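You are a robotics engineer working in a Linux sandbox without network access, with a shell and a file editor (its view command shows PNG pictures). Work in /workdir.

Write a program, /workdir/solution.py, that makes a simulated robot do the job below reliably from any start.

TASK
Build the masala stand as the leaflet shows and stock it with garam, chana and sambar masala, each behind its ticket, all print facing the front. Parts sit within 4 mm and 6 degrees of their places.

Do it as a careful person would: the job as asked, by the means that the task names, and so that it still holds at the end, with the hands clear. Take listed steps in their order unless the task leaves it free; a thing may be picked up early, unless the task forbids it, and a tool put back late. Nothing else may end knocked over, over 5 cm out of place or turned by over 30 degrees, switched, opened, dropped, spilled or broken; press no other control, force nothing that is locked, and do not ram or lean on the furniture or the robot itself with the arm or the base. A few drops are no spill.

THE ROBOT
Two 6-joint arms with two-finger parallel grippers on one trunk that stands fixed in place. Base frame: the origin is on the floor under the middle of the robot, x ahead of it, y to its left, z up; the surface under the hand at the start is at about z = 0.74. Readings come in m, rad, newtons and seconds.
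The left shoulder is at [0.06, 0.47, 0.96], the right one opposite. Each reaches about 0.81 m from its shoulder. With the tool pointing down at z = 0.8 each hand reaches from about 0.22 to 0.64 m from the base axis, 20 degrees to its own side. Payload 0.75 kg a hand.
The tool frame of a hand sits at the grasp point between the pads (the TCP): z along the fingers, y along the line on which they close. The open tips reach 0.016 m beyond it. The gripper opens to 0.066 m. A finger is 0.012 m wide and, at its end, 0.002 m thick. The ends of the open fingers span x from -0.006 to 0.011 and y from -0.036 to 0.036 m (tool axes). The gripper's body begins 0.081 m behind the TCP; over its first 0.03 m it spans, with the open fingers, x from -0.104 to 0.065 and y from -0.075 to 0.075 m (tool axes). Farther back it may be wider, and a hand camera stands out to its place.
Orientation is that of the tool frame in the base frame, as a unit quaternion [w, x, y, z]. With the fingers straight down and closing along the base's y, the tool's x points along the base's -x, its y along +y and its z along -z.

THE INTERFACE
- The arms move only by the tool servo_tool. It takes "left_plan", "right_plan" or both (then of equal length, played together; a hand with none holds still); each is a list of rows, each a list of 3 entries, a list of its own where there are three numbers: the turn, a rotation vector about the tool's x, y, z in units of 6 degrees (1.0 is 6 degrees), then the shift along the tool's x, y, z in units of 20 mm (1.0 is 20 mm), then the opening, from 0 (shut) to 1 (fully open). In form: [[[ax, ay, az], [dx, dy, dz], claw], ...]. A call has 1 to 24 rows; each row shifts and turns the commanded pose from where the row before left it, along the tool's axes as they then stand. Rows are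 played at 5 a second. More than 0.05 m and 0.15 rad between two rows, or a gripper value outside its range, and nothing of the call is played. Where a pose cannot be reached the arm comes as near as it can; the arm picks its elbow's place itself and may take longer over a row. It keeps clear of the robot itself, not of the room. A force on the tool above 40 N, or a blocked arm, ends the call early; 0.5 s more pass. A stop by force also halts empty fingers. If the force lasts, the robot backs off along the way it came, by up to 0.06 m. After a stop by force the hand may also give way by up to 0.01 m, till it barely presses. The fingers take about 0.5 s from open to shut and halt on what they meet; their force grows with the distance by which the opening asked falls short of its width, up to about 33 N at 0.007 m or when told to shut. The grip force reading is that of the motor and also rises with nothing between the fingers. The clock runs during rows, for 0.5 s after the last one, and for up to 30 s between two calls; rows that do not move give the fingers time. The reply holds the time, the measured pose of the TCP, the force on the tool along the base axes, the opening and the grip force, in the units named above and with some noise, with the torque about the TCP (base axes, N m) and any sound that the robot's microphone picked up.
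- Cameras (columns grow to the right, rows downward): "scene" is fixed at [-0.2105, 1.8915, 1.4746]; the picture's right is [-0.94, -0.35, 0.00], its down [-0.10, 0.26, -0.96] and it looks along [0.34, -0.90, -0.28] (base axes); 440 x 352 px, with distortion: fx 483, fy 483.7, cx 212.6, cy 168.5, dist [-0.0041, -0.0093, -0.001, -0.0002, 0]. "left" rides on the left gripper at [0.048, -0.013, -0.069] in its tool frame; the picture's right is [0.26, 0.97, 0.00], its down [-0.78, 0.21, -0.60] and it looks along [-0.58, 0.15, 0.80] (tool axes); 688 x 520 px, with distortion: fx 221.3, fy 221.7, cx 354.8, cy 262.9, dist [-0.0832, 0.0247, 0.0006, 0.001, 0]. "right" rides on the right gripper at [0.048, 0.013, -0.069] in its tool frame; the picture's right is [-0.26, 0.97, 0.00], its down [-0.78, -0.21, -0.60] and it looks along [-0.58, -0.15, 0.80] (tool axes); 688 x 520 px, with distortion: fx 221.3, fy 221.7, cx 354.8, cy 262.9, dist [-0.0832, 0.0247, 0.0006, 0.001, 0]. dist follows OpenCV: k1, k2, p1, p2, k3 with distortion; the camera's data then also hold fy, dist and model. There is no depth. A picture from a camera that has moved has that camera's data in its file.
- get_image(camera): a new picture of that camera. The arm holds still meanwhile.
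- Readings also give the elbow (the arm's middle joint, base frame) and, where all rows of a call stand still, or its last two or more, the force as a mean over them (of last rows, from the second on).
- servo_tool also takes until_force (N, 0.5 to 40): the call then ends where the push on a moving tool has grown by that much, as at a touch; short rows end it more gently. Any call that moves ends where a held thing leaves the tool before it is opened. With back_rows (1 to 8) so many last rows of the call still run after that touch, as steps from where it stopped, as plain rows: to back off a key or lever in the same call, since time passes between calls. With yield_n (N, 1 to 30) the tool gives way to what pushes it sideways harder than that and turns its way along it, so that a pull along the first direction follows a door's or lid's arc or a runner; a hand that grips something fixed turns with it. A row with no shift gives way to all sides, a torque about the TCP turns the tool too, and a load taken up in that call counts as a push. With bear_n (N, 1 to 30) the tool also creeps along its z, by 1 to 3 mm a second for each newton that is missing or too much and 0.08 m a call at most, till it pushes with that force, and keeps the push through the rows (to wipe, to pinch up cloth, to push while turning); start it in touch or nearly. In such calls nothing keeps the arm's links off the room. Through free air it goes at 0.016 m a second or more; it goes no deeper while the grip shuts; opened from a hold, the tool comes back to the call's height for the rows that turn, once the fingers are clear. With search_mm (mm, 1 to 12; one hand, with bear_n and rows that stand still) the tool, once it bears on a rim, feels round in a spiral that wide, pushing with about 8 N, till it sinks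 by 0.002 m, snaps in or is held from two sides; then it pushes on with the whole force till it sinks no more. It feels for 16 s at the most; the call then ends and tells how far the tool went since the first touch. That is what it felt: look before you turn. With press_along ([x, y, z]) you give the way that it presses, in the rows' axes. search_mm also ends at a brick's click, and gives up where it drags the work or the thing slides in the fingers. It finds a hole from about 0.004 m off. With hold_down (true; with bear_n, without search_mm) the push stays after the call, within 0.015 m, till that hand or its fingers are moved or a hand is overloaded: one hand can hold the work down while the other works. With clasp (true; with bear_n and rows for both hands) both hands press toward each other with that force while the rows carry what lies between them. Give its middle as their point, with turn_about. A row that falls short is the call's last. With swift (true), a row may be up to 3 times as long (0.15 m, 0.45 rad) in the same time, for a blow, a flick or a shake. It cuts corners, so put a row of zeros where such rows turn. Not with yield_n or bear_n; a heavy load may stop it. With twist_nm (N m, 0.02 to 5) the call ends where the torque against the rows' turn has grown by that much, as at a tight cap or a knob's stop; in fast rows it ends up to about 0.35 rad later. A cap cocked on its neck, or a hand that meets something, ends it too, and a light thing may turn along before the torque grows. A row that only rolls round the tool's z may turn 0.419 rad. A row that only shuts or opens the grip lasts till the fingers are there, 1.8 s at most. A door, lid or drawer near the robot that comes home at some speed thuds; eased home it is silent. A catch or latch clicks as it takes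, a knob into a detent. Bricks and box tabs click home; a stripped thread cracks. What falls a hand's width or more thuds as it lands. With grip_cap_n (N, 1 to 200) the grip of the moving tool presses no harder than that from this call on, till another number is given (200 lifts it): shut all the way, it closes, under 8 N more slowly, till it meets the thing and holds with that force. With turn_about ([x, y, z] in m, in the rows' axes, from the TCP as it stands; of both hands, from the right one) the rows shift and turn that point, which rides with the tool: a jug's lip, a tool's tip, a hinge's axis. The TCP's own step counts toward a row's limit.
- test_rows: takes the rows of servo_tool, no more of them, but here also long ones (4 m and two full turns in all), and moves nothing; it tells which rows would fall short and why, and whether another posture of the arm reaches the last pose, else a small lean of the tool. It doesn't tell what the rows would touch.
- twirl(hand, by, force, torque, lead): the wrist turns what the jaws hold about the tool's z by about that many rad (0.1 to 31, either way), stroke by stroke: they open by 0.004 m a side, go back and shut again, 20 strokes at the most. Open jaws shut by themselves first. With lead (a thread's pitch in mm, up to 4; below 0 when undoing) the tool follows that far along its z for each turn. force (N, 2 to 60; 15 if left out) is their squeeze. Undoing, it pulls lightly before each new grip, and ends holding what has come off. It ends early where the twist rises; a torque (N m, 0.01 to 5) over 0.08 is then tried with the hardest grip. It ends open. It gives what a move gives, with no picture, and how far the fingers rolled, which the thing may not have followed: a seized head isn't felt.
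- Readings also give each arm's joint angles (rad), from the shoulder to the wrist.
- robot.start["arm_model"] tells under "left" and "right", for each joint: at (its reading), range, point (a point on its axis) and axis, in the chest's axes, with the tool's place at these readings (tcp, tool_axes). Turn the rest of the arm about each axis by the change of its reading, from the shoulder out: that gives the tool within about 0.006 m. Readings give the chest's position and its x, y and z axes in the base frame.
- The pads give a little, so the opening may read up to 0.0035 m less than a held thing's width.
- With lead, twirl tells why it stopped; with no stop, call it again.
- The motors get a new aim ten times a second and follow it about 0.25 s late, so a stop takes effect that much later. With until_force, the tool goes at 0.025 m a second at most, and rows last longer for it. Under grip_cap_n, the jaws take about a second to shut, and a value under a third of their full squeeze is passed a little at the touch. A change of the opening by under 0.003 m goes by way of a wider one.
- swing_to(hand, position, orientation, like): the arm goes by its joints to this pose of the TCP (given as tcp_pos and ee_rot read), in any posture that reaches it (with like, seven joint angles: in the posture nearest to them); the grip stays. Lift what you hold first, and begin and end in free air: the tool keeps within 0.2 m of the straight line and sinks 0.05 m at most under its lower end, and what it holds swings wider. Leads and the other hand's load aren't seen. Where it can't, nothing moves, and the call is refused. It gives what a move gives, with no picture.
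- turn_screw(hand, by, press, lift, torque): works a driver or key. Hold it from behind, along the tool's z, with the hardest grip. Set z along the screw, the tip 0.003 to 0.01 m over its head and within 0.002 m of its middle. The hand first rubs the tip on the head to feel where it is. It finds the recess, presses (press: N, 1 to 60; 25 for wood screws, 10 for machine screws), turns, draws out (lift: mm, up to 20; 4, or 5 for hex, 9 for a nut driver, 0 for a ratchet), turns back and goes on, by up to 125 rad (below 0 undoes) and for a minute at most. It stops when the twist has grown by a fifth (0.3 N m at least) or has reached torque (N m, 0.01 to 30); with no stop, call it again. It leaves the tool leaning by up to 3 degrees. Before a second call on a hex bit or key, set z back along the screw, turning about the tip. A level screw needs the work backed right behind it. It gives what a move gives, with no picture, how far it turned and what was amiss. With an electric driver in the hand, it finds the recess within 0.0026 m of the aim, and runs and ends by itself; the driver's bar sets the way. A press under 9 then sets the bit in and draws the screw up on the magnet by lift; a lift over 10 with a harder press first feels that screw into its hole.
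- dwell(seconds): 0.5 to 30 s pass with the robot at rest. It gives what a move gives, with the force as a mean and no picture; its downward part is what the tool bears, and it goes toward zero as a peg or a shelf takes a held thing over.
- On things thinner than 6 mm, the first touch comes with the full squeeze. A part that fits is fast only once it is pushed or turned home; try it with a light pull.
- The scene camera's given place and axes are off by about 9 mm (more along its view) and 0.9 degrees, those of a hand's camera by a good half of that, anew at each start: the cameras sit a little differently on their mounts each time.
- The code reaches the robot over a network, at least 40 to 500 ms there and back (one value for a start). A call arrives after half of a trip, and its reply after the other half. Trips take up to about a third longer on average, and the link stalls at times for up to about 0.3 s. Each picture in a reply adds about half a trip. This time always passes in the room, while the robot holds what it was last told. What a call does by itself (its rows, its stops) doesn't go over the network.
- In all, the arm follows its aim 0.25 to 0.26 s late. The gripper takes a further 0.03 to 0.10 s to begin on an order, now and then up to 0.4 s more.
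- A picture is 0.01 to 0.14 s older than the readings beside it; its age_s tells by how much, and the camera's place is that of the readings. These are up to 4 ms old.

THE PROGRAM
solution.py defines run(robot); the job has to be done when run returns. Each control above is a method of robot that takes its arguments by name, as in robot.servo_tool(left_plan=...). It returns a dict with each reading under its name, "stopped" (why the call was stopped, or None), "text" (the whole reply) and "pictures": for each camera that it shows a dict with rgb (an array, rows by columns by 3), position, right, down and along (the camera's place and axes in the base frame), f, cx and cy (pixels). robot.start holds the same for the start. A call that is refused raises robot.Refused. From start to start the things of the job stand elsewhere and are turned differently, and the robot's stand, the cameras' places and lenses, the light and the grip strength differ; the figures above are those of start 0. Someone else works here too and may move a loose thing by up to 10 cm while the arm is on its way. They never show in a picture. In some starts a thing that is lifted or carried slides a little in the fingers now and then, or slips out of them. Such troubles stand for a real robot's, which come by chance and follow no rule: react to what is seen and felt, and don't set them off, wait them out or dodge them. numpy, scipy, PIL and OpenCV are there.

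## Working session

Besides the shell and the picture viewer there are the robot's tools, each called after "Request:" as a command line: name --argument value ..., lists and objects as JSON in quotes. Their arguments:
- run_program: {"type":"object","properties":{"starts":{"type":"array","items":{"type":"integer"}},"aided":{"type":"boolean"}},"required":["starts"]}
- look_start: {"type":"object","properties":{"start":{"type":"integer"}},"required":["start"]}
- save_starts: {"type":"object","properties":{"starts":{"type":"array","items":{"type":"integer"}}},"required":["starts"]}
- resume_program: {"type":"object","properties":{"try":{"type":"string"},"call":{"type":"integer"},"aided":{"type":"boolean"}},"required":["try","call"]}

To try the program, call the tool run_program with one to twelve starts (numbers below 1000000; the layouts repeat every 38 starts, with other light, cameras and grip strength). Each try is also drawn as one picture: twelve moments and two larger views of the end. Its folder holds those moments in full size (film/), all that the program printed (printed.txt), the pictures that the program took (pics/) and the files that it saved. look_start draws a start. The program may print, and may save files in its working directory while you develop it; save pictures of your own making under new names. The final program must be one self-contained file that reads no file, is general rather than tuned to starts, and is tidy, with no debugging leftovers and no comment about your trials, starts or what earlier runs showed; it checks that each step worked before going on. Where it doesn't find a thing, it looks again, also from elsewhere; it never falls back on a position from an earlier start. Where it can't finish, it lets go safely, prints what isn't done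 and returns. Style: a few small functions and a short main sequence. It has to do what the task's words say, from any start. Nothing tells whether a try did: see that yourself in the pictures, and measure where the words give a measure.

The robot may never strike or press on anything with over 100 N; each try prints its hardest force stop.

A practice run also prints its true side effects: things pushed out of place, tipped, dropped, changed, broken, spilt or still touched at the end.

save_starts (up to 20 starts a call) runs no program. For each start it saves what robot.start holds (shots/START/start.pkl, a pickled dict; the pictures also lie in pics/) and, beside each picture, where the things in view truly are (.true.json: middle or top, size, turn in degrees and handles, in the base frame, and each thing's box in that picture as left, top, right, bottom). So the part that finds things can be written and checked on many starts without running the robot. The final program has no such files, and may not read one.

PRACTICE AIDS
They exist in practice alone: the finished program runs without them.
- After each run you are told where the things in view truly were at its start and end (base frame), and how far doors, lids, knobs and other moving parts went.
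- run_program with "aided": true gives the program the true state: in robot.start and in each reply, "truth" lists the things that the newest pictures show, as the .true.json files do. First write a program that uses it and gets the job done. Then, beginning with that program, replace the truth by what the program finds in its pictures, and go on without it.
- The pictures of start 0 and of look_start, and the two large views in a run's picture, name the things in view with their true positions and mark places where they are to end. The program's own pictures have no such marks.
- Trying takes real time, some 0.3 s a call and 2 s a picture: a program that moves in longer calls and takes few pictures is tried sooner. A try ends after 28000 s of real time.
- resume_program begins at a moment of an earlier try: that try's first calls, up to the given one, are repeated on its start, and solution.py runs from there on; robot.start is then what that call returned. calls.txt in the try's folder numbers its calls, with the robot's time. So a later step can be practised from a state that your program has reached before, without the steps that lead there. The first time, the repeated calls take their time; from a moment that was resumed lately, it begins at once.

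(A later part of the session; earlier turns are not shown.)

```bash
cd /workdir; cat src/a_*.py src/b_*.py src/c_*.py
```

```text
import collections
import copy
import functools
import itertools

import cv2
import numpy as np
from scipy import ndimage
from scipy.spatial import ConvexHull
from scipy.spatial.transform import Rotation

MM = 0.001
DEG = np.pi / 180
TABLE = 0.74


class Trouble(Exception):
    """A step could not be done, perhaps because a thing is not where it was thought to be."""

    def __init__(self, text, thing=None):
        super().__init__(text)
        self.thing = thing


# ---------------------------------------------------------------- poses

def shift(x=0.0, y=0.0, z=0.0):
    pose = np.eye(4)
    pose[:3, 3] = x, y, z
    return pose


def turn(axis, angle):
    pose = np.eye(4)
    i, j = (axis + 1) % 3, (axis + 2) % 3
    pose[i, i] = pose[j, j] = np.cos(angle)
    pose[j, i] = np.sin(angle)
    pose[i, j] = -pose[j, i]
    return pose


def planar(x, y, yaw, z=TABLE):
    return shift(x, y, z) @ turn(2, yaw)


def yaw_of(pose):
    return np.arctan2(pose[1, 0], pose[0, 0])


def from_vector(v):
    """The pose given by a shift and a rotation vector."""
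    pose = shift(*v[:3])
    pose[:3, :3] = cv2.Rodrigues(np.array(v[3:], float))[0]
    return pose


def to_vector(pose):
    return np.r_[pose[:3, 3], Rotation.from_matrix(pose[:3, :3]).as_rotvec()]


inv = np.linalg.inv


def apply(pose, points):
    return np.asarray(points) @ pose[:3, :3].T + pose[:3, 3]


def twist_map(pose):
    """Turns a small motion in the axes of a pose into one in the room's axes."""
    rot = pose[:3, :3]
    return np.block([[rot, np.cross(pose[:3, 3], rot, axis=0)], [np.zeros((3, 3)), rot]])


def between(start, end, step=0.02, angle=0.1):
    """Poses along the straight way from start to end, without the start."""
    move = to_vector(inv(start) @ end)
    count = int(max(np.linalg.norm(move[:3]) / step, np.linalg.norm(move[3:]) / angle)) + 1
    return [start @ from_vector(move * (i + 1) / count) for i in range(count)]


def aim(x, y, z, heading=0, tilt=0, spin=0):
    """A tool pose: fingers down, then tilted toward the heading (degrees)."""
    return planar(x, y, heading * DEG, z) @ turn(1, (180 - tilt) * DEG) @ turn(2, spin * DEG)


# ---------------------------------------------------------------- shapes

class Shape:
    """A solid made of convex pieces."""

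    def __init__(self, *pieces):
        self.pieces = pieces
        self.corners = np.concatenate(pieces)
        self.low, self.high = self.corners.min(0), self.corners.max(0)
        self.planes = [np.unique(ConvexHull(piece).equations.round(6) + 0.0, axis=0) for piece in pieces]
        most = max(map(len, self.planes))
        self.faces = np.array([np.resize(planes, (most, 4)) for planes in self.planes], np.float32)

    def edges(self):
        """Points along the outer edges, and the way that the edge runs at each."""
        points, ways = [], []
        for k, (piece, planes) in enumerate(zip(self.pieces, self.planes)):
            on = np.abs(piece @ planes[:, :3].T + planes[:, 3]) < 0.01 * MM
            for i, j in zip(*np.nonzero(np.triu(on.astype(int) @ on.T >= 2, 1))):
                way = piece[j] - piece[i]
                count = int(np.linalg.norm(way) / EDGE_STEP) + 1
                along = piece[i] + np.outer((np.arange(count) + 0.5) / count, way)
                along = along[(np.delete(self.gaps(along), k, axis=1) > 0.1 * MM).all(1)]
                points += list(along)
                ways += [way / np.linalg.norm(way)] * len(along)
        return np.array(points), np.array(ways)

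    def gaps(self, points):
        """How far each point lies outside each piece."""
        return (self.faces[..., :3] @ points.T + self.faces[..., 3:]).max(1).T

    def hides(self, eye, points):
        """Which of the points the solid hides from the eye."""
        if not len(points) or (np.maximum(eye, points.max(0)) < self.low).any() or (np.minimum(eye, points.min(0)) > self.high).any():
            return np.zeros(len(points), bool)
        rays = (points - eye).astype(np.float32)
        outside = (self.faces @ np.append(eye, 1).astype(np.float32))[..., None] + 1e-5
        rate = self.faces[..., :3] @ rays.T + 1e-12
        meet = -outside / rate
        enter = np.where(rate < 0, meet, 0).max(1).clip(0)
        leave = np.where(rate > 0, meet, 1).min(1)
        return (enter < np.minimum(leave, 1 - 0.4 * MM / np.linalg.norm(rays, axis=1))).any(0)


def thickness(shape):
    return shape.high[1] - shape.low[1]


def block(xs, ys, zs):
    """The corners of a block, from its extents in mm."""
    return np.array(list(itertools.product(xs, ys, zs)), float) * MM


def brick(width, depth, height, x=0, y=0, z=0):
    return block((x - width / 2, x + width / 2), (y - depth / 2, y + depth / 2), (z, z + height))


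def prism(ys, *outline):
    """The corners of a plate, from its outline in x and z, in mm."""
    return np.array([(x, y, z) for x, z in outline for y in ys]) * MM


def base_pieces():
    """The stepped base: x to the right as seen from its front, y to its back."""
    rims = [(-90, -31, 30), (-31, 27, 55), (27, 97.6, 80)]
    trays = [(-90, -76, 30), (-76, -31, 22), (-31, -18, 55), (-18, 27, 47), (27, 40, 80), (40, 84, 72), (84, 97.6, 80)]
    slots = [(-90, -85, 30), (-85, 87, 12), (87, 97.6, 80)]
    cuts = [-160] + [x + side for x in SLOTS for side in (-3.4, 3.4)] + [160]
    profiles = [rims] + [slots, trays] * 3 + [slots, rims]
    pieces = [block(xs, (y0, y1), (0, top)) for xs, steps in zip(zip(cuts, cuts[1:]), profiles) for y0, y1, top in steps]
    pieces += [block(xs, (97.6, 112.4), (0, 80)) for xs in ((-160, -122.4), (-107.6, 107.6), (122.4, 160))]
    return pieces + [block((-160, 160), (112.4, 122), (0, 80)), block((-160, 160), (-122, -90), (0, 16))]


def rail_pieces():
    cuts = [-156] + [x + side for x in LANES.values() for side in (-30.8, 30.8)] + [156]
    bars = [block((-156, 156), ys, (0, 20)) for ys in ((-12, -2.5), (2.5, 12))]
    return bars + [block(xs, (-2.5, 2.5), (0, top)) for xs, top in zip(zip(cuts, cuts[1:]), itertools.cycle((20, 8)))]


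EDGE_STEP = 2.5 * MM
SLOTS = (-138, -46, 46, 138)
LANES = {"garam": -92, "chana": 0, "sambar": 92}
BASE = Shape(*base_pieces())
DIVIDER = Shape(prism((-3, 3), (-85, 0), (85, 0), (85, 112), (59, 112), (-75, 60), (-85, 50)))
RAIL = Shape(*rail_pieces())
TICKET = Shape(brick(60, 4, 42))
BOX = Shape(brick(80, 38, 110))
POST = Shape(np.r_[brick(14, 14, 180, z=2.5), brick(9, 9, 185)])
SIGN = Shape(brick(306, 24, 70))
DIVIDER_RACK, TICKET_RACK, POST_RACK = Shape(brick(140, 190, 22)), Shape(brick(85, 110, 20)), Shape(brick(55, 100, 40))
TABLE_TOP = Shape(brick(680, 1250, 1, z=-1))
DECK = Shape(brick(400, 1220, 70, x=-20, z=30), *[brick(200, 200, 140, x=60, y=y, z=100) for y in (-470, 470)])
LEAFLET = Shape(prism((-210, 210), (0, 0), (111, 275), (150, 0)))


class Thing:
    """Something in the room, perhaps riding on a carrier. Its origin is the middle of its underside."""

    def __init__(self, name, shape, pose, carrier=None):
        self.name, self.shape, self.carrier, self.local = name, shape, carrier, pose

    @property
    def pose(self):
        return self.carrier.pose @ self.local if self.carrier else self.local

    @property
    def pivot(self):
        """The frame in which it would slide and turn: that of the pads if a hand holds it, else a level one."""
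        return inv(self.local) @ PAD if isinstance(self.carrier, Arm) else inv(self.pose) @ shift(*self.pose[:3, 3])

    def put(self, pose, carrier):
        self.carrier, self.local = carrier, inv(carrier.pose) @ pose if carrier else pose

    def rides(self, other):
        return self is other or isinstance(self.carrier, Thing) and self.carrier.rides(other)

    def group(self, things):
        """Itself and those of the things that ride on it."""
        return [self] + [other for other in things if other.rides(self) and other is not self]


# ---------------------------------------------------------------- arms

JOINT_LOW = np.array([-3.0, -1.75, 0.38, -3.0, 0.12, -3.0])
JOINT_HIGH = np.array([3.0, 1.2, 3.0, 3.0, 2.13, 3.0])
JOINT_SPARE = np.array([0.1, 0.08, 0.2, 0.12, 0.1, 0.12])
UPPER_ARM, ELBOW_BEND = np.hypot(0.06, 0.3), np.arctan2(0.06, 0.3)
FOREARM, HAND = 0.3, 0.2
# What the readings miss: joint zeros, shoulder place, flex of shoulder, elbow and wrist, camera mount.
ERROR_SPREAD = np.r_[[0.05] * 6, 0.004, 0.004, 0.002, 0.0005, 0.001, 0.003, [0.001] * 3, [0.002] * 3]


def weight_torques(q):
    """Roughly what the arm's own weight puts on each joint."""
    q = q.T
    rise = q[1] + q[2]
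    wrist = 0.7 * (np.cos(rise) * np.cos(q[3]) * np.sin(q[4]) + np.sin(rise) * np.cos(q[4]))
    elbow = 3.7 * np.sin(rise) + wrist
    pitch = 0.7 * (np.cos(rise) * np.sin(q[4]) + np.sin(rise) * np.cos(q[3]) * np.cos(q[4]))
    return np.array([0 * rise, elbow + 6.2 * np.sin(q[1] + ELBOW_BEND), elbow, 0 * rise, pitch, 0 * rise]).T


class Arm:
    """The geometry of one arm, as its motors read it and as it truly is."""

    def __init__(self, name, side):
        self.name, self.side = name, side
        self.shoulder = np.array([0.06, 0.47 * side, 0.96])
        self.given_mount = turn(2, -15 * side * DEG) @ shift(0.0493, 0, -0.0693) @ turn(1, -36.6 * DEG) @ turn(2, 90 * DEG)
        self.mount = self.given_mount
        self.errors = np.zeros(len(ERROR_SPREAD))
        self.white = np.ones(3, np.float32)

    def links(self, q):
        """Poses of the elbow, the wrist and the tool."""
        elbow = shift(*self.shoulder) @ turn(2, q[0]) @ turn(1, q[1]) @ shift(0.06, 0, 0.3)
        wrist = elbow @ turn(1, q[2]) @ shift(z=FOREARM)
        return elbow, wrist, wrist @ turn(2, q[3]) @ turn(1, q[4]) @ turn(2, q[5]) @ shift(z=HAND)

    def forward(self, q):
        return self.links(q)[2]

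    def backward(self, pose):
        """The joint angles for one or many tool poses; out of reach, those of the stretched arm."""
        x, y, z = (pose[..., :3, 3] - HAND * pose[..., :3, 2] - self.shoulder).T
        cosine = (x * x + y * y + z * z - UPPER_ARM ** 2 - FOREARM ** 2) / (2 * UPPER_ARM * FOREARM)
        bend = np.arccos(np.clip(cosine, -1, 1))
        lift = np.arctan2(np.hypot(x, y), z) - np.arctan2(FOREARM * np.sin(bend), UPPER_ARM + FOREARM * np.cos(bend))
        waist = np.arctan2(y, x)
        cw, sw, cf, sf = np.cos(waist), np.sin(waist), np.cos(lift + bend), np.sin(lift + bend)
        forearm = np.array([[cw * cf, sw * cf, -sf], [-sw, cw, 0 * sw], [cw * sf, sw * sf, cf]])
        m = np.einsum("ik...,jk...->ij...", forearm, pose[..., :3, :3].T)
        return np.array([waist, lift - ELBOW_BEND, bend + ELBOW_BEND, np.arctan2(m[1, 2], m[0, 2]),
                         np.arccos(np.clip(m[2, 2], -1, 1)), np.arctan2(m[2, 1], -m[2, 0])]).T

    def joint_errors(self, q, errors):
        return errors[:6] + np.array([0, errors[9], errors[10], 0, errors[11], 0]) * weight_torques(q)

    def true_pose(self, q, errors=None):
        errors = self.errors if errors is None else errors
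        return shift(*errors[6:9]) @ self.forward(q + self.joint_errors(q, errors))

    def camera_pose(self, q, errors=None):
        errors = self.errors if errors is None else errors
        return self.true_pose(q, errors) @ self.mount @ from_vector(errors[12:])

    def solve(self, pose):
        """The joint readings at which the tool truly has this pose."""
        q = self.backward(shift(*-self.errors[6:9]) @ pose)
        return q - self.joint_errors(q - self.joint_errors(q, self.errors), self.errors)

    def strain(self, poses, spare=1.0):
        """How awkward each tool pose is for the arm; endless where the joints would have too little to spare."""
        q = self.solve(poses)
        room = np.minimum(q - JOINT_LOW, JOINT_HIGH - q) - spare * JOINT_SPARE
        return np.where(room > 0, np.exp(-np.abs(room) / 0.2), np.inf).sum(-1)

    def strain_along(self, poses, spare=1.0):
        """The worst strain along a way of tool poses; endless where the wrist would have to flip between them."""
        poses = np.array(poses)
        jump = np.abs(np.diff(self.solve(poses), axis=0)).max((0, -1))
        return np.where(jump < 1.5, self.strain(poses, spare).max(0), np.inf)
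```

```bash
cd /workdir; cat src/d_*.py src/e_*.py
```

```text
# ---------------------------------------------------------------- pictures

# One finger, in mm from the middle of its pad: straight edges of its outline, and points around it.
FINGER_EDGES = np.array([[(-4.2, 0.8, 9.2), (-24.9, 6.5, -49.0)], [(8.8, 4.0, 10.5), (18.0, 24.3, -35.8)],
                         [(0.4, 0.1, 14.9), (5.6, 0.2, 15.2)], [(-19.2, 7.9, -66.7), (-19.2, 7.9, -76.9)]]) * MM
FINGER_PARTS = np.array([
    [(-2, -1, 17), (7, -1, 17), (10, 5, 12), (-26, 5, -49), (-21, 7, -79), (20, 26, -34), (31, 6, -52), (18, 7, -79)],
    [(31, 6, -52), (31, 21, -51), (25, 32, -44), (17, 33, -34), (21, 6, -29), (18, 31, -79), (18, 7, -79), (-21, 7, -79)]]) * MM


# Ranges of hue, saturation and brightness, all against the colour of the wall.
COLOURS = {"maroon": [(-15, 12), (0.2, 0.57), (0.2, 0.9)], "wood": [(22, 39), (0.25, 0.72), (0.2, 1.1)],
           "cream": [(45, 230), (0.02, 0.3), (0.9, 2)], "garam": [(-10, 15), (0.55, 1), (0.3, 2)],
           "chana": [(35, 60), (0.5, 1), (0.4, 2)], "sambar": [(105, 155), (0.3, 1), (0.15, 2)],
           "other": [(170, 300), (0.35, 1), (0.3, 2)], "table": [(-60, 300), (0, 0.22), (0.12, 0.68)],
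           "paper": [(-60, 300), (0, 0.2), (0.8, 2)]}


def both_fingers(points, width):
    points = points + (0, width / 2, 0)
    return np.stack([points, points * (1, -1, 1)])


@functools.cache
def finger_shape(width_mm):
    return Shape(*both_fingers(FINGER_PARTS, width_mm * MM).reshape(4, -1, 3))


class View:
    """A picture from a hand's camera, and where it was taken."""

    def __init__(self, arm, picture, width):
        self.arm, self.rgb, self.width = arm, picture["rgb"], width
        self.lens = [picture[key] for key in ("f", "fy", "cx", "cy", "dist")]
        given = shift(*picture["position"])
        given[:3, :3] = np.c_[picture["right"], picture["down"], picture["along"]]
        self.q = arm.backward(from_vector(to_vector(given)) @ inv(arm.given_mount))
        self.drift, self.slack = np.eye(4), np.zeros(6)
        self.free = np.zeros(self.rgb.shape[:2], np.uint8)
        self.free[4:-80, 4:-4] = 1
        for finger in apply(inv(arm.mount), both_fingers(FINGER_PARTS, width)).reshape(4, -1, 3):
            outline = cv2.convexHull(self.pixels(finger).clip(-4000, 4000).astype(np.int32))
            cv2.fillConvexPoly(self.free, outline, 0)
        self.place()

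    def place(self):
        self.camera = self.drift @ self.arm.camera_pose(self.q) @ from_vector(self.slack)

    def pixels(self, points):
        """Where points, given in the camera's axes, show in the picture."""
        fx, fy, cx, cy, (k1, k2, p1, p2, k3) = self.lens
        depth = np.maximum(points[..., 2], 0.002)
        x, y = points[..., 0] / depth, points[..., 1] / depth
        r = np.minimum(x * x + y * y, 6)
        bulge = 1 + r * (k1 + r * (k2 + r * k3))
        return np.stack([fx * (x * bulge + 2 * p1 * x * y + p2 * (r + 2 * x * x)) + cx,
                         fy * (y * bulge + 2 * p2 * x * y + p1 * (r + 2 * y * y)) + cy], -1)

    def project(self, points):
        return self.pixels(apply(inv(self.camera), points))

    def shows(self, pixels):
        return sample(self.free, pixels, cv2.INTER_NEAREST) > 0

    def visible(self, points, things):
        """Which of the points are neither behind a finger nor behind one of the things."""
        pixels, eye = self.project(points), self.camera[:3, 3]
        seen = ((pixels > 4) & (pixels < np.subtract(self.free.shape[::-1], (5, 80)))).all(1)
        fingers = Thing("fingers", finger_shape(round(self.width / MM)), self.camera @ inv(self.arm.mount))
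        for thing in [fingers] + [thing for thing in things if thing.name != self.arm.name]:
            back = inv(thing.pose)
            seen[seen] = ~thing.shape.hides(apply(back, eye), apply(back, points[seen]))
        return seen

    def find_edges(self, pixels, normals, radius):
        """How far along each normal the likeliest edge lies, and whether there is one."""
        steps = np.arange(-radius - 1, radius + 1.1, 0.5)
        line = pixels[:, None] + steps[:, None] * normals[:, None]
        aside = (normals[:, ::-1] * (1, -1))[:, None]
        profile = (sample(self.smooth, line + aside) + sample(self.smooth, line - aside)) / 2
        slope = np.linalg.norm(profile[:, 2:] - profile[:, :-2], axis=2)
        before, here, after = slope[:, :-2], slope[:, 1:-1], slope[:, 2:]
        peaks = (here >= before) & (here > after) & (here > 3)
        merit = peaks * np.sqrt(np.minimum(here, 25)) * np.exp(-(steps[2:-2] / radius) ** 2)
        best = np.arange(len(merit)), merit.argmax(1)
        fine = 0.25 * (before - after)[best] / np.minimum((before - 2 * here + after)[best], -1e-6)
        return steps[2:-2][best[1]] + fine.clip(-0.25, 0.25), peaks.any(1)

    def edge_rates(self, points, ways):
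        """For edge points: how a small motion moves each across its edge, its pixel, and the edge's normal there."""
        pixels = self.project(points)
        rates = np.stack([self.project(points + 1e-5 * e) - pixels for e in np.eye(3)], -1) / 1e-5
        along = (rates @ ways[..., None])[..., 0]
        normals = along[:, ::-1] * (-1, 1) / (np.linalg.norm(along, axis=1, keepdims=True) + 1e-9)
        pull = (normals[:, None] @ rates)[:, 0]
        return np.c_[pull, np.cross(points, pull)], pixels, normals

    def match(self, points, ways, radius):
        rows, pixels, normals = self.edge_rates(points, ways)
        return (rows, *self.find_edges(pixels, normals, radius))

    @property
    @functools.lru_cache(10)
    def smooth(self):
        return cv2.GaussianBlur(16 * np.sqrt(self.rgb + np.float32(8)), (0, 0), 0.6)

    def colour_masks(self):
        hsv = cv2.cvtColor(cv2.GaussianBlur(self.rgb, (0, 0), 0.7) / self.arm.white, cv2.COLOR_RGB2HSV)
        hsv[..., 0] = (hsv[..., 0] + 60) % 360 - 60
        return {colour: np.packbits(cv2.inRange(hsv, *np.float32(ranges).T), axis=1) for colour, ranges in COLOURS.items()}

    def coloured(self, colour):
        return np.float32(np.unpackbits(self.colour_masks[colour], axis=1, count=self.rgb.shape[1]))

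    @property
    @functools.lru_cache(10)
    def edge_distance(self):
        """For each of eight directions, how far each pixel is from an edge that runs that way, in quarter pixels."""
        dx, dy = (cv2.Sobel(self.smooth, cv2.CV_32F, *order) for order in ((1, 0), (0, 1)))
        edges = cv2.Canny(dx.astype(np.int16), dy.astype(np.int16), 14, 28, L2gradient=True) > 0
        way = np.arctan2(-2 * (dx * dy).sum(2), (dy * dy - dx * dx).sum(2)) / (2 * np.pi) * 8
        maps = [cv2.distanceTransform(np.uint8(~edges | (np.abs((way - k + 4) % 8 - 4) > 0.9)), cv2.DIST_L2, 3) for k in range(8)]
        return np.uint8(np.minimum(maps, 15) * 4 + 0.5)

    def edge_points(self, thing, scene, spacing=5):
        """The visible edge points of a thing, thinned out to about this spacing in pixels."""
        points, ways = apply(thing.pose, thing.shape.edges[0]), thing.shape.edges[1] @ thing.pose[:3, :3].T
        rays = points - self.camera[:3, 3]
        seen_length = np.linalg.norm(np.cross(rays, ways), axis=1) / (rays ** 2).sum(1) * EDGE_STEP * self.lens[0]
        keep = np.flatnonzero(np.diff(np.cumsum(seen_length) // spacing, prepend=-1))
        keep = keep[self.visible(points[keep], {thing, *scene})]
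        return points[keep], ways[keep]


def sample(image, pixels, how=cv2.INTER_LINEAR):
    grid = pixels.astype(np.float32).reshape(-1, pixels.shape[-2], 2)
    if pixels.ndim == 2 and len(pixels) > 30000:
        return np.concatenate([sample(image, part, how) for part in np.array_split(pixels, 2)])
    return cv2.remap(image, grid, None, how).reshape(pixels.shape[:-1] + image.shape[2:])


def fit_mount(arm, views):
    """Finds where the camera truly sits on the hand, from the fingers' outline against the wall."""
    parts = [np.linspace(0, 1, n)[:, None] for n in (30, 30, 4, 8)]
    line = np.concatenate([a + s * (b - a) for (a, b), s in zip(FINGER_EDGES, parts)])
    ways = both_fingers(np.concatenate([(b - a) + 0 * s for (a, b), s in zip(FINGER_EDGES, parts)]), 0).reshape(-1, 3)
    inner_side = np.outer((1, -1), np.repeat((1, 0, 0, 1), [len(s) for s in parts])).ravel()
    outlines = [both_fingers(line, view.width).reshape(-1, 3) for view in views]
    grid = np.array(list(itertools.product(np.arange(-21, 22, 1.5) * MM, repeat=3)))
    cost = 0
    for view, outline in zip(views, outlines):
        grey = cv2.GaussianBlur(view.rgb.max(2), (0, 0), 1)
        dark = grey < 0.45 * np.percentile(grey, 85)
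        distance = np.maximum(ndimage.distance_transform_edt(dark), ndimage.distance_transform_edt(~dark))
        nearness = np.float32(12 - distance.clip(0, 12))
        cost += sum(sample(nearness, view.pixels(apply(inv(arm.given_mount), point - grid))) for point in outline[::3])
    mount = shift(*grid[cost.argmax()]) @ arm.given_mount
    prior = np.diag(np.r_[[0.01] * 3, [0.006] * 3] ** -2)
    for radius in (8, 6, 4, 3, 2, 2, 2):
        matrix, target = prior.copy(), prior @ to_vector(inv(mount) @ arm.given_mount)
        for view, outline in zip(views, outlines):
            view.camera = mount
            rows, offsets, found = view.match(outline, ways, radius)
            rows, open_to_view = -rows @ twist_map(mount), inner_side * mount[1, 3] < view.width / 2 + 0.007
            weights = found * open_to_view / (1 + (3 * offsets / radius) ** 2)
            matrix += rows.T * weights @ rows
            target += rows.T * weights @ offsets
        mount = mount @ from_vector(np.linalg.solve(matrix, target))
    return mount, np.mean((found & (np.abs(offsets) < 1))[open_to_view])


# ---------------------------------------------------------------- fitting shapes to pictures

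def spread(along, height, tip, yaw):
    """How far something may be off, in mm and degrees, along and about its own axes."""
    return np.array([along * MM, along * MM, height * MM, tip * DEG, tip * DEG, yaw * DEG]) + 1e-7


FIXED, STEADY, ON_TABLE = spread(0, 0, 0, 0), spread(0.4, 0.4, 0.07, 0.07), spread(10, 0, 0, 10)


def camera_rates(view):
    """How the view's camera moves with each of its arm's errors."""
    arm = view.arm
    back = inv(arm.camera_pose(view.q))
    steps = np.eye(len(arm.errors)) * 1e-6
    return np.array([to_vector(arm.camera_pose(view.q, arm.errors + step) @ back) for step in steps]).T / 1e-6


def adjust(views, spreads, scene=(), radii=(4, 3, 2, 1.5), slack=STEADY, arms=()):
    """Moves things, cameras and the errors of the named arms until the edges agree with the pictures.

    spreads names the things to fit. Returns for each, at each of its visible edge points, whether an edge is there."""
    things, scene = list(spreads), {*spreads, *scene}
    widths = [*spreads.values()] + [slack] * len(views) + [ERROR_SPREAD] * len(arms)
    scale = np.concatenate(widths)
    column = dict(zip([*things, *views, *arms], np.split(np.arange(len(scale)), np.cumsum([len(w) for w in widths]))))
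    state = np.concatenate([np.zeros(6 * len(things))] + [view.slack for view in views] + [arm.errors for arm in arms])
    present = {view.arm: view for view in views if view.q is view.arm.q}

    def motion(item):
        """How a thing or a view's camera moves with the unknowns."""
        rates, item = np.zeros((6, len(scale))), present.get(item, item)
        if item in column:
            rates[:, column[item]] = twist_map(item.camera if item in views else item.pose @ item.pivot)
        if item in views and item.arm in arms:
            rates[:, column[item.arm]] = camera_rates(item)
        return rates + motion(item.carrier) if isinstance(item, Thing) else rates

    for radius in radii:
        terms, hits = [], {thing: [] for thing in things}
        for view in views:
            own = motion(view)
            for thing in things:
                points, ways = view.edge_points(thing, scene)
                if len(points):
                    rows, offsets, found = view.match(points, ways, radius)
                    hits[thing] += list(found & (np.abs(offsets) < 0.8))
                    terms.append((motion(thing) - own, rows[found], offsets[found]))
        step = np.zeros(len(scale))
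        for softness in (radius, radius / 2, radius / 4):
            matrix, target = np.diag(scale ** -2), -state * scale ** -2
            for rates, rows, offsets in terms:
                weighted = rows.T / (1 + ((offsets - rows @ (rates @ step)) / softness) ** 2)
                matrix += rates.T @ (weighted @ rows) @ rates
                target += rates.T @ (weighted @ offsets)
            step = scale * np.linalg.solve(matrix * np.outer(scale, scale), scale * target)
        state = state + step
        for thing in things:
            thing.local = thing.local @ thing.pivot @ from_vector(step[column[thing]]) @ inv(thing.pivot)
        for arm in arms:
            arm.errors = state[column[arm]]
        for view in views:
            view.slack = state[column[view]]
            view.place()
        for arm, view in present.items():
            arm.drift = view.camera @ inv(arm.camera_pose(view.q))
    return hits


def share(hits):
    return sum(hits) / (len(hits) + 5)


def scan(thing, views, scene, span, step, turns, tolerance):
    """Slides and turns a thing, with what rides on it, over the table or in the grip; returns its best pose at each turn, best first."""
    start, results = thing.pose, []
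    plane = start @ thing.pivot @ turn(0, np.pi / 2 * isinstance(thing.carrier, Arm))
    line = np.arange(-span, span + step / 2, step)
    moves = np.array([(x, y, 0) for x in line for y in line]) @ plane[:3, :3].T
    group = thing.group(scene)
    for angle in turns:
        thing.put(plane @ turn(2, angle) @ inv(plane) @ start, thing.carrier)
        total, count = np.zeros(len(moves)), 10
        for view, member in itertools.product(views, group):
            points, ways = view.edge_points(member, {*scene, *group}, spacing=10)
            if len(points):
                along = view.project(points + 1e-4 * ways) - view.project(points)
                way = np.round(np.arctan2(along[:, 1], along[:, 0]) / np.pi * 8).astype(int) % 8
                u, v = np.moveaxis(view.project(points + moves[:, None]).round().astype(int), -1, 0)
                u, v = u.clip(0, view.free.shape[1] - 1), v.clip(0, view.free.shape[0] - 1)
                near = 1 - np.minimum(view.edge_distance[way, v, u] / np.float32(4 * tolerance), 1)
                total += np.where(view.free[v, u], near, 0.25).sum(1)
                count += len(points)
        results.append((total.max() / count, shift(*moves[total.argmax()]) @ thing.pose))
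    thing.put(start, thing.carrier)
    return [pose for _, pose in sorted(results, key=lambda result: -result[0])]


def best_fit(thing, views, scene, trials):
    """Fits a thing from each trial (pose, spread, head start) with the cameras held, and keeps the best; returns its share."""
    fits = []
    for pose, freedom, bonus in trials:
        thing.put(pose, thing.carrier)
        hits = adjust(views, dict.fromkeys(thing.group(scene), FIXED) | {thing: freedom}, scene, (4, 3, 2, 1.5), FIXED)
        fit = share(sum(hits.values(), []))
        fits.append((fit + bonus, fit, thing.local))
    _, fit, thing.local = max(fits, key=lambda option: option[0])
    return fit


def lock_on(base, view, turns):
    """Finds the base near its pose in a view whose camera may be far off; returns how well, and where it shows."""
    best = 0, base.pose
    for pose in scan(base, [view], [], 0.048, 0.004, turns, 7)[:6]:
        trial = Thing(base.name, base.shape, pose)
        hits = adjust([view], {trial: spread(20, 15, 3, 6)}, [], (8, 7, 6, 5, 4, 3, 2, 2), FIXED)[trial]
        if share(hits) > best[0] and len(hits) > 150:
            best = share(hits), trial.pose
    return best
```

```bash
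cd /workdir; cat src/f_*.py src/ff_*.py; cat t41.py t42.py
```

```text
# ---------------------------------------------------------------- finding things

CELL = 0.003
GRID_X, GRID_Y = np.arange(0.12, 1.0, CELL), np.arange(-0.95, 0.95, CELL)
# For each kind: its shape, its colour, and the height at which a cut through it shows that colour from all sides.
KINDS = {"base": (BASE, "maroon", 0.05), "sign": (SIGN, "maroon", 0.07), "rail": (RAIL, "cream", 0.02),
         "divider rack": (DIVIDER_RACK, "wood", 0.022), "ticket rack": (TICKET_RACK, "wood", 0.02),
         "post rack": (POST_RACK, "wood", 0.04), **{colour: (BOX, colour, 0.11) for colour in (*LANES, "other")}}
RACKED = {"divider rack": ("divider", DIVIDER, [planar(x * MM, 0, 90 * DEG, 0.006) for x in (-54, -18, 18, 54)]),
          "ticket rack": ("ticket", TICKET, [shift(0, y * MM, 0.006) for y in (-40, 0, 40)]),
          "post rack": ("post", POST, [shift(0, y * MM, 0.006) for y in (-25, 25)])}
# Points that are printed on a thing's front, plain points to compare them with, and the change of colour that tells print.
PRINTS = {BOX: (block(range(-30, 31, 6), [-19], (100, 103, 106)), block((-36, -32, 32, 36), [-19], (76, 82, 88)), (4, 0, 6)),
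          TICKET: (block(range(-12, 13, 3), [-2], (20, 24, 28)), block((-26, -23, 23, 26), [-2], (20, 25, 30)), (0, 0, 12)),
          SIGN: (block(range(-120, 121, 20), [-12], (15, 55)), block(range(-120, 121, 20), [0], [70]), (0, 4, -4))}


def votes(views, colour, height, scene=()):
    """A map of the level at this height: the share of the views in which each cell has the colour."""
    cells = np.stack(np.meshgrid(GRID_X, GRID_Y, [TABLE + height], indexing="ij"), -1)[:, :, 0]
    yes, seen = np.zeros((2, *cells.shape[:2]), np.float32)
    for view in views:
        rays = cells - view.camera[:3, 3]
        steep = (-rays[..., 2] / np.linalg.norm(rays, axis=2) - 0.35).clip(0)
        pixels = view.project(cells)
        weight = steep * view.shows(pixels)
        yes += weight * sample(view.coloured(colour), pixels)
        seen += weight
    for thing in scene:
        if thing.pose[2, 3] + thing.shape.high[2] > TABLE + height - 0.03:
            outline = (apply(thing.pose, thing.shape.corners)[:, 1::-1] - (GRID_Y[0], GRID_X[0])) / CELL
            cv2.fillConvexPoly(yes, cv2.convexHull(outline.round().astype(np.int32)), 0)
    return yes / (seen + 0.03)


def candidates(views, kind, scene, count):
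    """Poses at which a patch of the kind's colour and size lies, likeliest first."""
    shape, colour, height = KINDS[kind]
    chart = cv2.morphologyEx(votes(views, colour, height, scene), cv2.MORPH_CLOSE, np.ones((7, 7) if kind in RACKED else (5, 5)))
    half = shape.high[:2]
    line = np.arange(-(size := int((np.hypot(*half) + 0.012) / CELL)), size + 1) * CELL
    score = way = np.zeros_like(chart)
    for angle in np.arange(0, 180, 3 if half[0] > 0.1 else 6) * DEG:
        local = np.stack(np.meshgrid(line, line, indexing="ij"), -1) @ turn(2, angle)[:2, :2]
        outside = (np.abs(local) - half).max(2)
        inner, ring = outside < 0, (outside > 0.003) & (outside < 0.012)
        match = cv2.filter2D(chart, -1, np.float32(inner / inner.sum() - 0.6 * ring / ring.sum()))
        score, way = np.maximum(score, match), np.where(match > score, angle, way)
    for _ in range(count):
        i, j = np.unravel_index(score.argmax(), score.shape)
        if score[i, j] < 0.2:
            return
        yield planar(GRID_X[i], GRID_Y[j], way[i, j])
        score[np.hypot(GRID_X[:, None] - GRID_X[i], GRID_Y - GRID_Y[j]) < 0.035] = 0


def pin_down(thing, views, scene, span, turns):
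    """Settles a thing, with what rides on it, from a rough pose; returns how well it fits the pictures."""
    views = sorted(views, key=lambda view: -len(view.edge_points(thing, [])[0]))[:5]
    thing.put(scan(thing, views, scene, span, 0.0015, np.array(turns) * DEG, 4)[0], thing.carrier)
    hits = adjust(views, dict.fromkeys(thing.group(scene), FIXED) | {thing: ON_TABLE}, scene, (3, 2, 2, 1.5))
    return np.mean([share(hit) for hit in hits.values()])


def tint(thing, views, scene, colour):
    """How much of the rim of a thing's top shows this colour."""
    points = apply(thing.pose, block((-0.8, -0.4, 0, 0.4, 0.8), (-0.7, 0.7), (1,)) / MM * thing.shape.high)
    hits = [sample(view.coloured(colour), view.project(points))[view.visible(points, scene)] for view in views]
    return np.concatenate(hits + [[0]]).mean()


def confirm(thing, views, scene, wide):
    """Settles a thing near its rough pose; returns how well it fits, or 0 unless the pictures and the other things bear it out."""
    span, sweep = (0.033, 33) if wide else (0.012, 6)
    turns = [a + b for a in ((0, 180) if thing.shape is DIVIDER_RACK else (0,)) for b in range(-sweep, sweep + 1, 3)]
    fit = pin_down(thing, views, scene, span, turns)
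    overlap = -Obstacles([other for other in scene if not other.rides(thing)]).gap([(thing.shape, thing.pose)])
    return fit * (fit > 0.6 and overlap < 0.002 and tint(thing, views, scene, KINDS[thing.name][1]) > 0.15)


def discover(views, kind, scene, wanted, wide):
    """Adds to the scene up to so many things of a kind that the views show."""
    for pose in candidates(views, kind, scene, wanted + 2):
        group = [Thing(kind, KINDS[kind][0], pose)]
        if kind in RACKED:
            name, shape, seats = RACKED[kind]
            group += [Thing(name, shape, seat, group[0]) for seat in seats]
        if confirm(group[0], views, scene + group, wide):
            scene += group
            wanted -= 1
            if not wanted:
                return


def relocate(thing, views, scene):
    """Finds a thing that has been moved over the table, taking it to be turned as little as can be."""
    old = thing.pose
    found = [pose for pose in candidates(views, thing.name, [other for other in scene if not other.rides(thing)], 4)
             if np.linalg.norm(pose[:2, 3] - old[:2, 3]) < 0.25]
    for wide in (False, True):
        fits = [(0, old)]
        for pose in [old] + found:
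            thing.local = pose @ turn(2, np.pi * (pose[:3, 0] @ old[:3, 0] < 0))
            fits.append((confirm(thing, views, scene, wide), thing.local))
        fit, thing.local = max(fits, key=lambda option: option[0])
        if fit:
            return True
    return False


def faces(thing, views, scene):
    """For each sight of a broad face: how plainly it shows (below zero for the back), and its colours where print would be and beside."""
    marked, plain, _ = PRINTS[thing.shape]
    for view, side in itertools.product(views, (1, -1)):
        pose = thing.pose @ turn(2, (1 - side) * np.pi / 2)
        ray = view.camera[:3, 3] - apply(pose, marked.mean(0))
        if -ray @ pose[:3, 1] > 0.15 * np.linalg.norm(ray):
            groups = [points[view.visible(points, scene)] for points in (apply(pose, marked), apply(pose, plain))]
            if min(map(len, groups)) > 3:
                colours = [sample(view.rgb, view.project(points)).mean(0) / view.arm.white for points in groups]
                yield -side * ray @ pose[:3, 1] / (ray @ ray), *[colour / colour.max() for colour in colours]


def facing(thing, views, scene):
    """Above zero as far as the views show print on the thing's front, below as far as on its back."""
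    change = PRINTS[thing.shape][2]
    return sum(weight * np.clip((marked - plain) @ change - 1, -1, 1) for weight, marked, plain in faces(thing, views, scene))


def greenness(thing, views, scene):
    red, green, _ = sum(abs(weight) * plain for weight, _, plain in faces(thing, views, scene))
    return green / red


def find_table(views, scene):
    corners = np.concatenate([apply(thing.pose, thing.shape.corners) for thing in scene])
    table = Thing("table", TABLE_TOP, planar(corners[:, 0].min() + 0.32, (corners[:, 1].min() + corners[:, 1].max()) / 2, 0))
    table.local = scan(table, views, scene, 0.12, 0.004, np.arange(-2, 3) * DEG, 5)[0]
    adjust(views, {table: ON_TABLE}, scene, (6, 4, 3, 2))
    return table


# ---------------------------------------------------------------- finding a part that has fallen

VOXEL = 0.003
LOOSE = spread(3, 3, 3, 3)
PART_COLOURS = {DIVIDER: ["wood"], POST: ["cream"], RAIL: ["cream"], SIGN: ["maroon", "chana"]}


def colours_of(thing):
    word = thing.name.split()[0]
    return PART_COLOURS.get(thing.shape) or [KINDS[thing.name][1] if thing.name in KINDS else word]


def silhouette(view, things):
    mask = np.zeros(view.free.shape, np.uint8)
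    for thing in things:
        for piece in thing.shape.pieces:
            corners = apply(inv(view.camera) @ thing.pose, piece)
            if corners[:, 2].min() > 0.02:
                cv2.fillConvexPoly(mask, cv2.convexHull(view.pixels(corners).round().astype(np.int32)), 1)
    return cv2.dilate(mask, np.ones((3, 3))) > 0


def evidence(thing, view, others):
    """For each pixel, how far it speaks for the part being seen there, or below zero against it."""
    own = cv2.morphologyEx(np.max([view.coloured(colour) for colour in colours_of(thing)], 0), cv2.MORPH_CLOSE, np.ones((5, 5))) > 0
    alike = silhouette(view, [other for other in others if set(colours_of(other)) & set(colours_of(thing))])
    return np.float32(np.select([own & alike, own, silhouette(view, others), view.coloured("table") > 0], [0.25, 1, -0.3, -1], 0.1)) * view.free


def likely_places(thing, views, others, near):
    """Rates the cells of a block of space about a point for being inside the part; returns the ratings and the block's corner."""
    reach = 0.14 + thing.shape.high[0]
    corner = np.array([near[0] - reach, near[1] - reach, TABLE])
    cells = np.float32(corner + VOXEL * (np.moveaxis(np.mgrid[:2 * reach / VOXEL, :2 * reach / VOXEL, :0.22 / VOXEL], 0, -1) + 0.5))
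    rating, sights = np.zeros((2, *cells.shape[:3]), np.float32)
    for view in views:
        image = evidence(thing, view, others)
        for k, layer in enumerate(cells):
            pixels = view.project(layer)
            rating[k] += sample(image, pixels)
            sights[k] += view.shows(pixels)
    rating /= sights + 2
    for other in others:
        low, high = (((end - corner) / VOXEL).astype(int).clip(0) for end in bounds(other.shape, other.pose))
        for k in range(low[0], min(high[0] + 1, len(cells))):
            part = k, slice(low[1], high[1] + 1), slice(low[2], high[2] + 1)
            gaps = other.shape.gaps(apply(inv(other.pose), cells[part].reshape(-1, 3)))
            rating[part][(gaps.min(1) < -0.0005).reshape(rating[part].shape)] = -1
    return np.pad(rating[1:-1, 1:-1, :-1], ((1, 1), (1, 1), (0, 1)), constant_values=-1), corner


def likely_poses(thing, rating, corner):
    """Poses at which the part fills the best rated cells, no two alike, best first. Many tries each climb at random."""
    shape, count = thing.shape, 500
    middle = (shape.low + shape.high) / 2
    points = np.random.uniform(shape.low, shape.high, (400, 3))
    points = np.float32((points[shape.gaps(points).min(1) < 0][:90] - middle) * 1.03)

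    def merit(places, turns):
        cells = np.floor(((places - corner)[:, :, None] + turns.as_matrix() @ points.T) / VOXEL).astype(int)
        return rating[tuple(cells[:, k].clip(-1, size - 1) for k, size in enumerate(rating.shape))].mean(1)

    best = np.argsort(-ndimage.gaussian_filter(rating, 1.5), axis=None)[:6000]
    places = corner + VOXEL * (np.c_[np.unravel_index(np.random.choice(best, 40 * count), rating.shape)] + 0.5)
    turns = Rotation.random(len(places))
    near = Rotation.from_rotvec(np.random.randn(len(places), 3) * (1, 0.1, 0.1) * np.random.rand(len(places), 1) * 2)
    turns = Rotation.concatenate([turns[::2], Rotation.from_matrix(thing.pose[:3, :3]) * near[::2]])
    keep = np.argsort(-merit(places, turns))[:count]
    places, turns = places[keep], turns[keep]
    merits = merit(places, turns)
    for size in np.geomspace(0.015, 0.001, 260):
        step = size * np.random.randn(2, count, 3) * (np.random.rand(2, count, 3) < 0.4)
        new_places, new_turns = places + turns.apply(step[0]), turns * Rotation.from_rotvec(step[1] / arms_of(points))
        better = (new_merits := merit(new_places, new_turns)) > merits
        places[better], merits[better], turns[better] = new_places[better], new_merits[better], new_turns[better]
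    kept = []
    for k in np.argsort(-merits):
        pose = shift(*places[k]) @ from_vector(np.r_[0, 0, 0, turns[k].as_rotvec()]) @ shift(*-middle)
        if all(mismatch(shape, pose, other) > 0.006 for _, other in kept):
            kept.append((merits[k], pose))
            if len(kept) == 10:
                break
    return kept


def arms_of(points):
    return np.sqrt((points ** 2).sum(1).mean() - (points ** 2).mean(0)) * 2


def mismatch(shape, one, other):
    """How far the corners of a shape at one pose lie from those at another."""
    return np.linalg.norm(apply(one, shape.corners)[:, None] - apply(other, shape.corners), axis=2).min(1).max()
"""the drop cases"""
from replay import *
import dv
np.set_printoptions(precision=1,suppress=True,linewidth=200)
WORD={'divider':'divider','rail':'rail','post':'post','sign':'sign','ticket':'price'}
def cases():
    for f in sorted(glob.glob('runs/031_*/calls.pkl')):
        log=Log(f.split('/')[1])
        for l in log.text:
            if ' DROP ' in l: yield log,int(l.split()[0]),int(l.split()[1])
    yield Log('029_start74'),77,105
    yield Log('030_start89'),177,204
def setup(log,k0,k1):
    if log.run[:3]=='031':
        class U(pickle.Unpickler):
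            def persistent_load(s,k): return getattr(core,k)
        room=U(open(f'runs/{log.run}/d{k0}.pkl','rb')).load();thing=next(t for t in room.things if t.name[-1]=='?');thing.name=thing.name[:-1]
    else:
        room=log.room(66 if k0==77 else 164);side=room.hands[1];log.set(room,k0-1)
        thing=min(room.named('sign' if k0==77 else 'divider'),key=lambda t:np.linalg.norm((t.pose-side.pose)[:2,3]))
        thing.rested=thing.carrier,thing.local;thing.put(shift(-.02*(k0>77),0,.05)@thing.pose,None)
    for h in room.hands: h.drift=np.eye(4)
    views=[log.view(room,n) for n in log.files if k0<n<=k1]
    for h in room.hands: h.q=h.q.copy()
    w=WORD.get(thing.name.split()[-1],thing.name);G=log.gauge()
    T=[t for n in log.files if k0<n<=k1 for t in log.truth(n) if w in t['name']]
    known=[apply(t.pose,(t.shape.low+t.shape.high)/2) for t in room.things if t is not thing]
    T=[t for t in T if min(np.linalg.norm(apply(G,t['centre'])-k) for k in known)>.012]
    t=min(T,key=lambda t:np.linalg.norm(apply(G,t['centre'])[:2]-thing.pose[:2,3]),default=None)
    return room,thing,views,t and dict(t,centre=apply(G,t['centre']))
if __name__=='__main__':
    m=0
    for log,k0,k1 in cases():
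        room,thing,views,t=setup(log,k0,k1)
        if not t or t['tilt']>2:
            print(log.run,k0,thing.name,len(views),t and((t['centre']-thing.pose[:3,3])*1e3,t['tilt'],t['foot_top_z']))
            if t and m<12:
                v=min(views,key=lambda v:np.linalg.norm(v.camera[:3,3]-t['centre'])+(not v.visible(t['centre'][None]+(0,0,.02),[])[0]));u=v.project(t['centre']).astype(int).clip(110,400)
                cv2.imwrite(f'/tmp/p{m:02d}.png',cv2.resize(v.rgb[u[1]-80:u[1]+80,u[0]-110:u[0]+110,::-1],None,fx=2,fy=2));m+=1
from t41 import *
import time
sel=sys.argv[1:]
for i,(log,k0,k1) in enumerate(cases()):
    if sel[0] in('even','odd') and i%2!=(sel[0]=='odd'): continue
    if sel[0] not in('even','odd') and f'{log.run[9:]}:{k0}' not in sel: continue
    room,thing,views,t=setup(log,k0,k1);t0=time.time()
    others=[o for o in room.things if o is not thing and o.shape is not LEAFLET]
    align(room,views,{},others)
    rating,corner=likely_places(thing,views,others,thing.pose[:3,3]);t1=time.time()
    P=likely_poses(thing,rating,corner);t2=time.time();out=[]
    for m,p in P:
        fit=best_fit(thing,views,room.things,[(p,LOOSE,0)]);c=apply(thing.pose,(thing.shape.low+thing.shape.high)/2)
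        out.append(f'{m:.2f}/{fit:.2f}/'+(f'{np.linalg.norm(c-t["centre"])*1e3:.0f}' if t else '?'))
    print(f'{log.run[9:]}:{k0}',thing.name[-6:],t and t['tilt'],' '.join(out[:7]),f'{t1-t0:.0f}+{t2-t1:.0f}+{time.time()-t2:.0f}s',flush=True)
```

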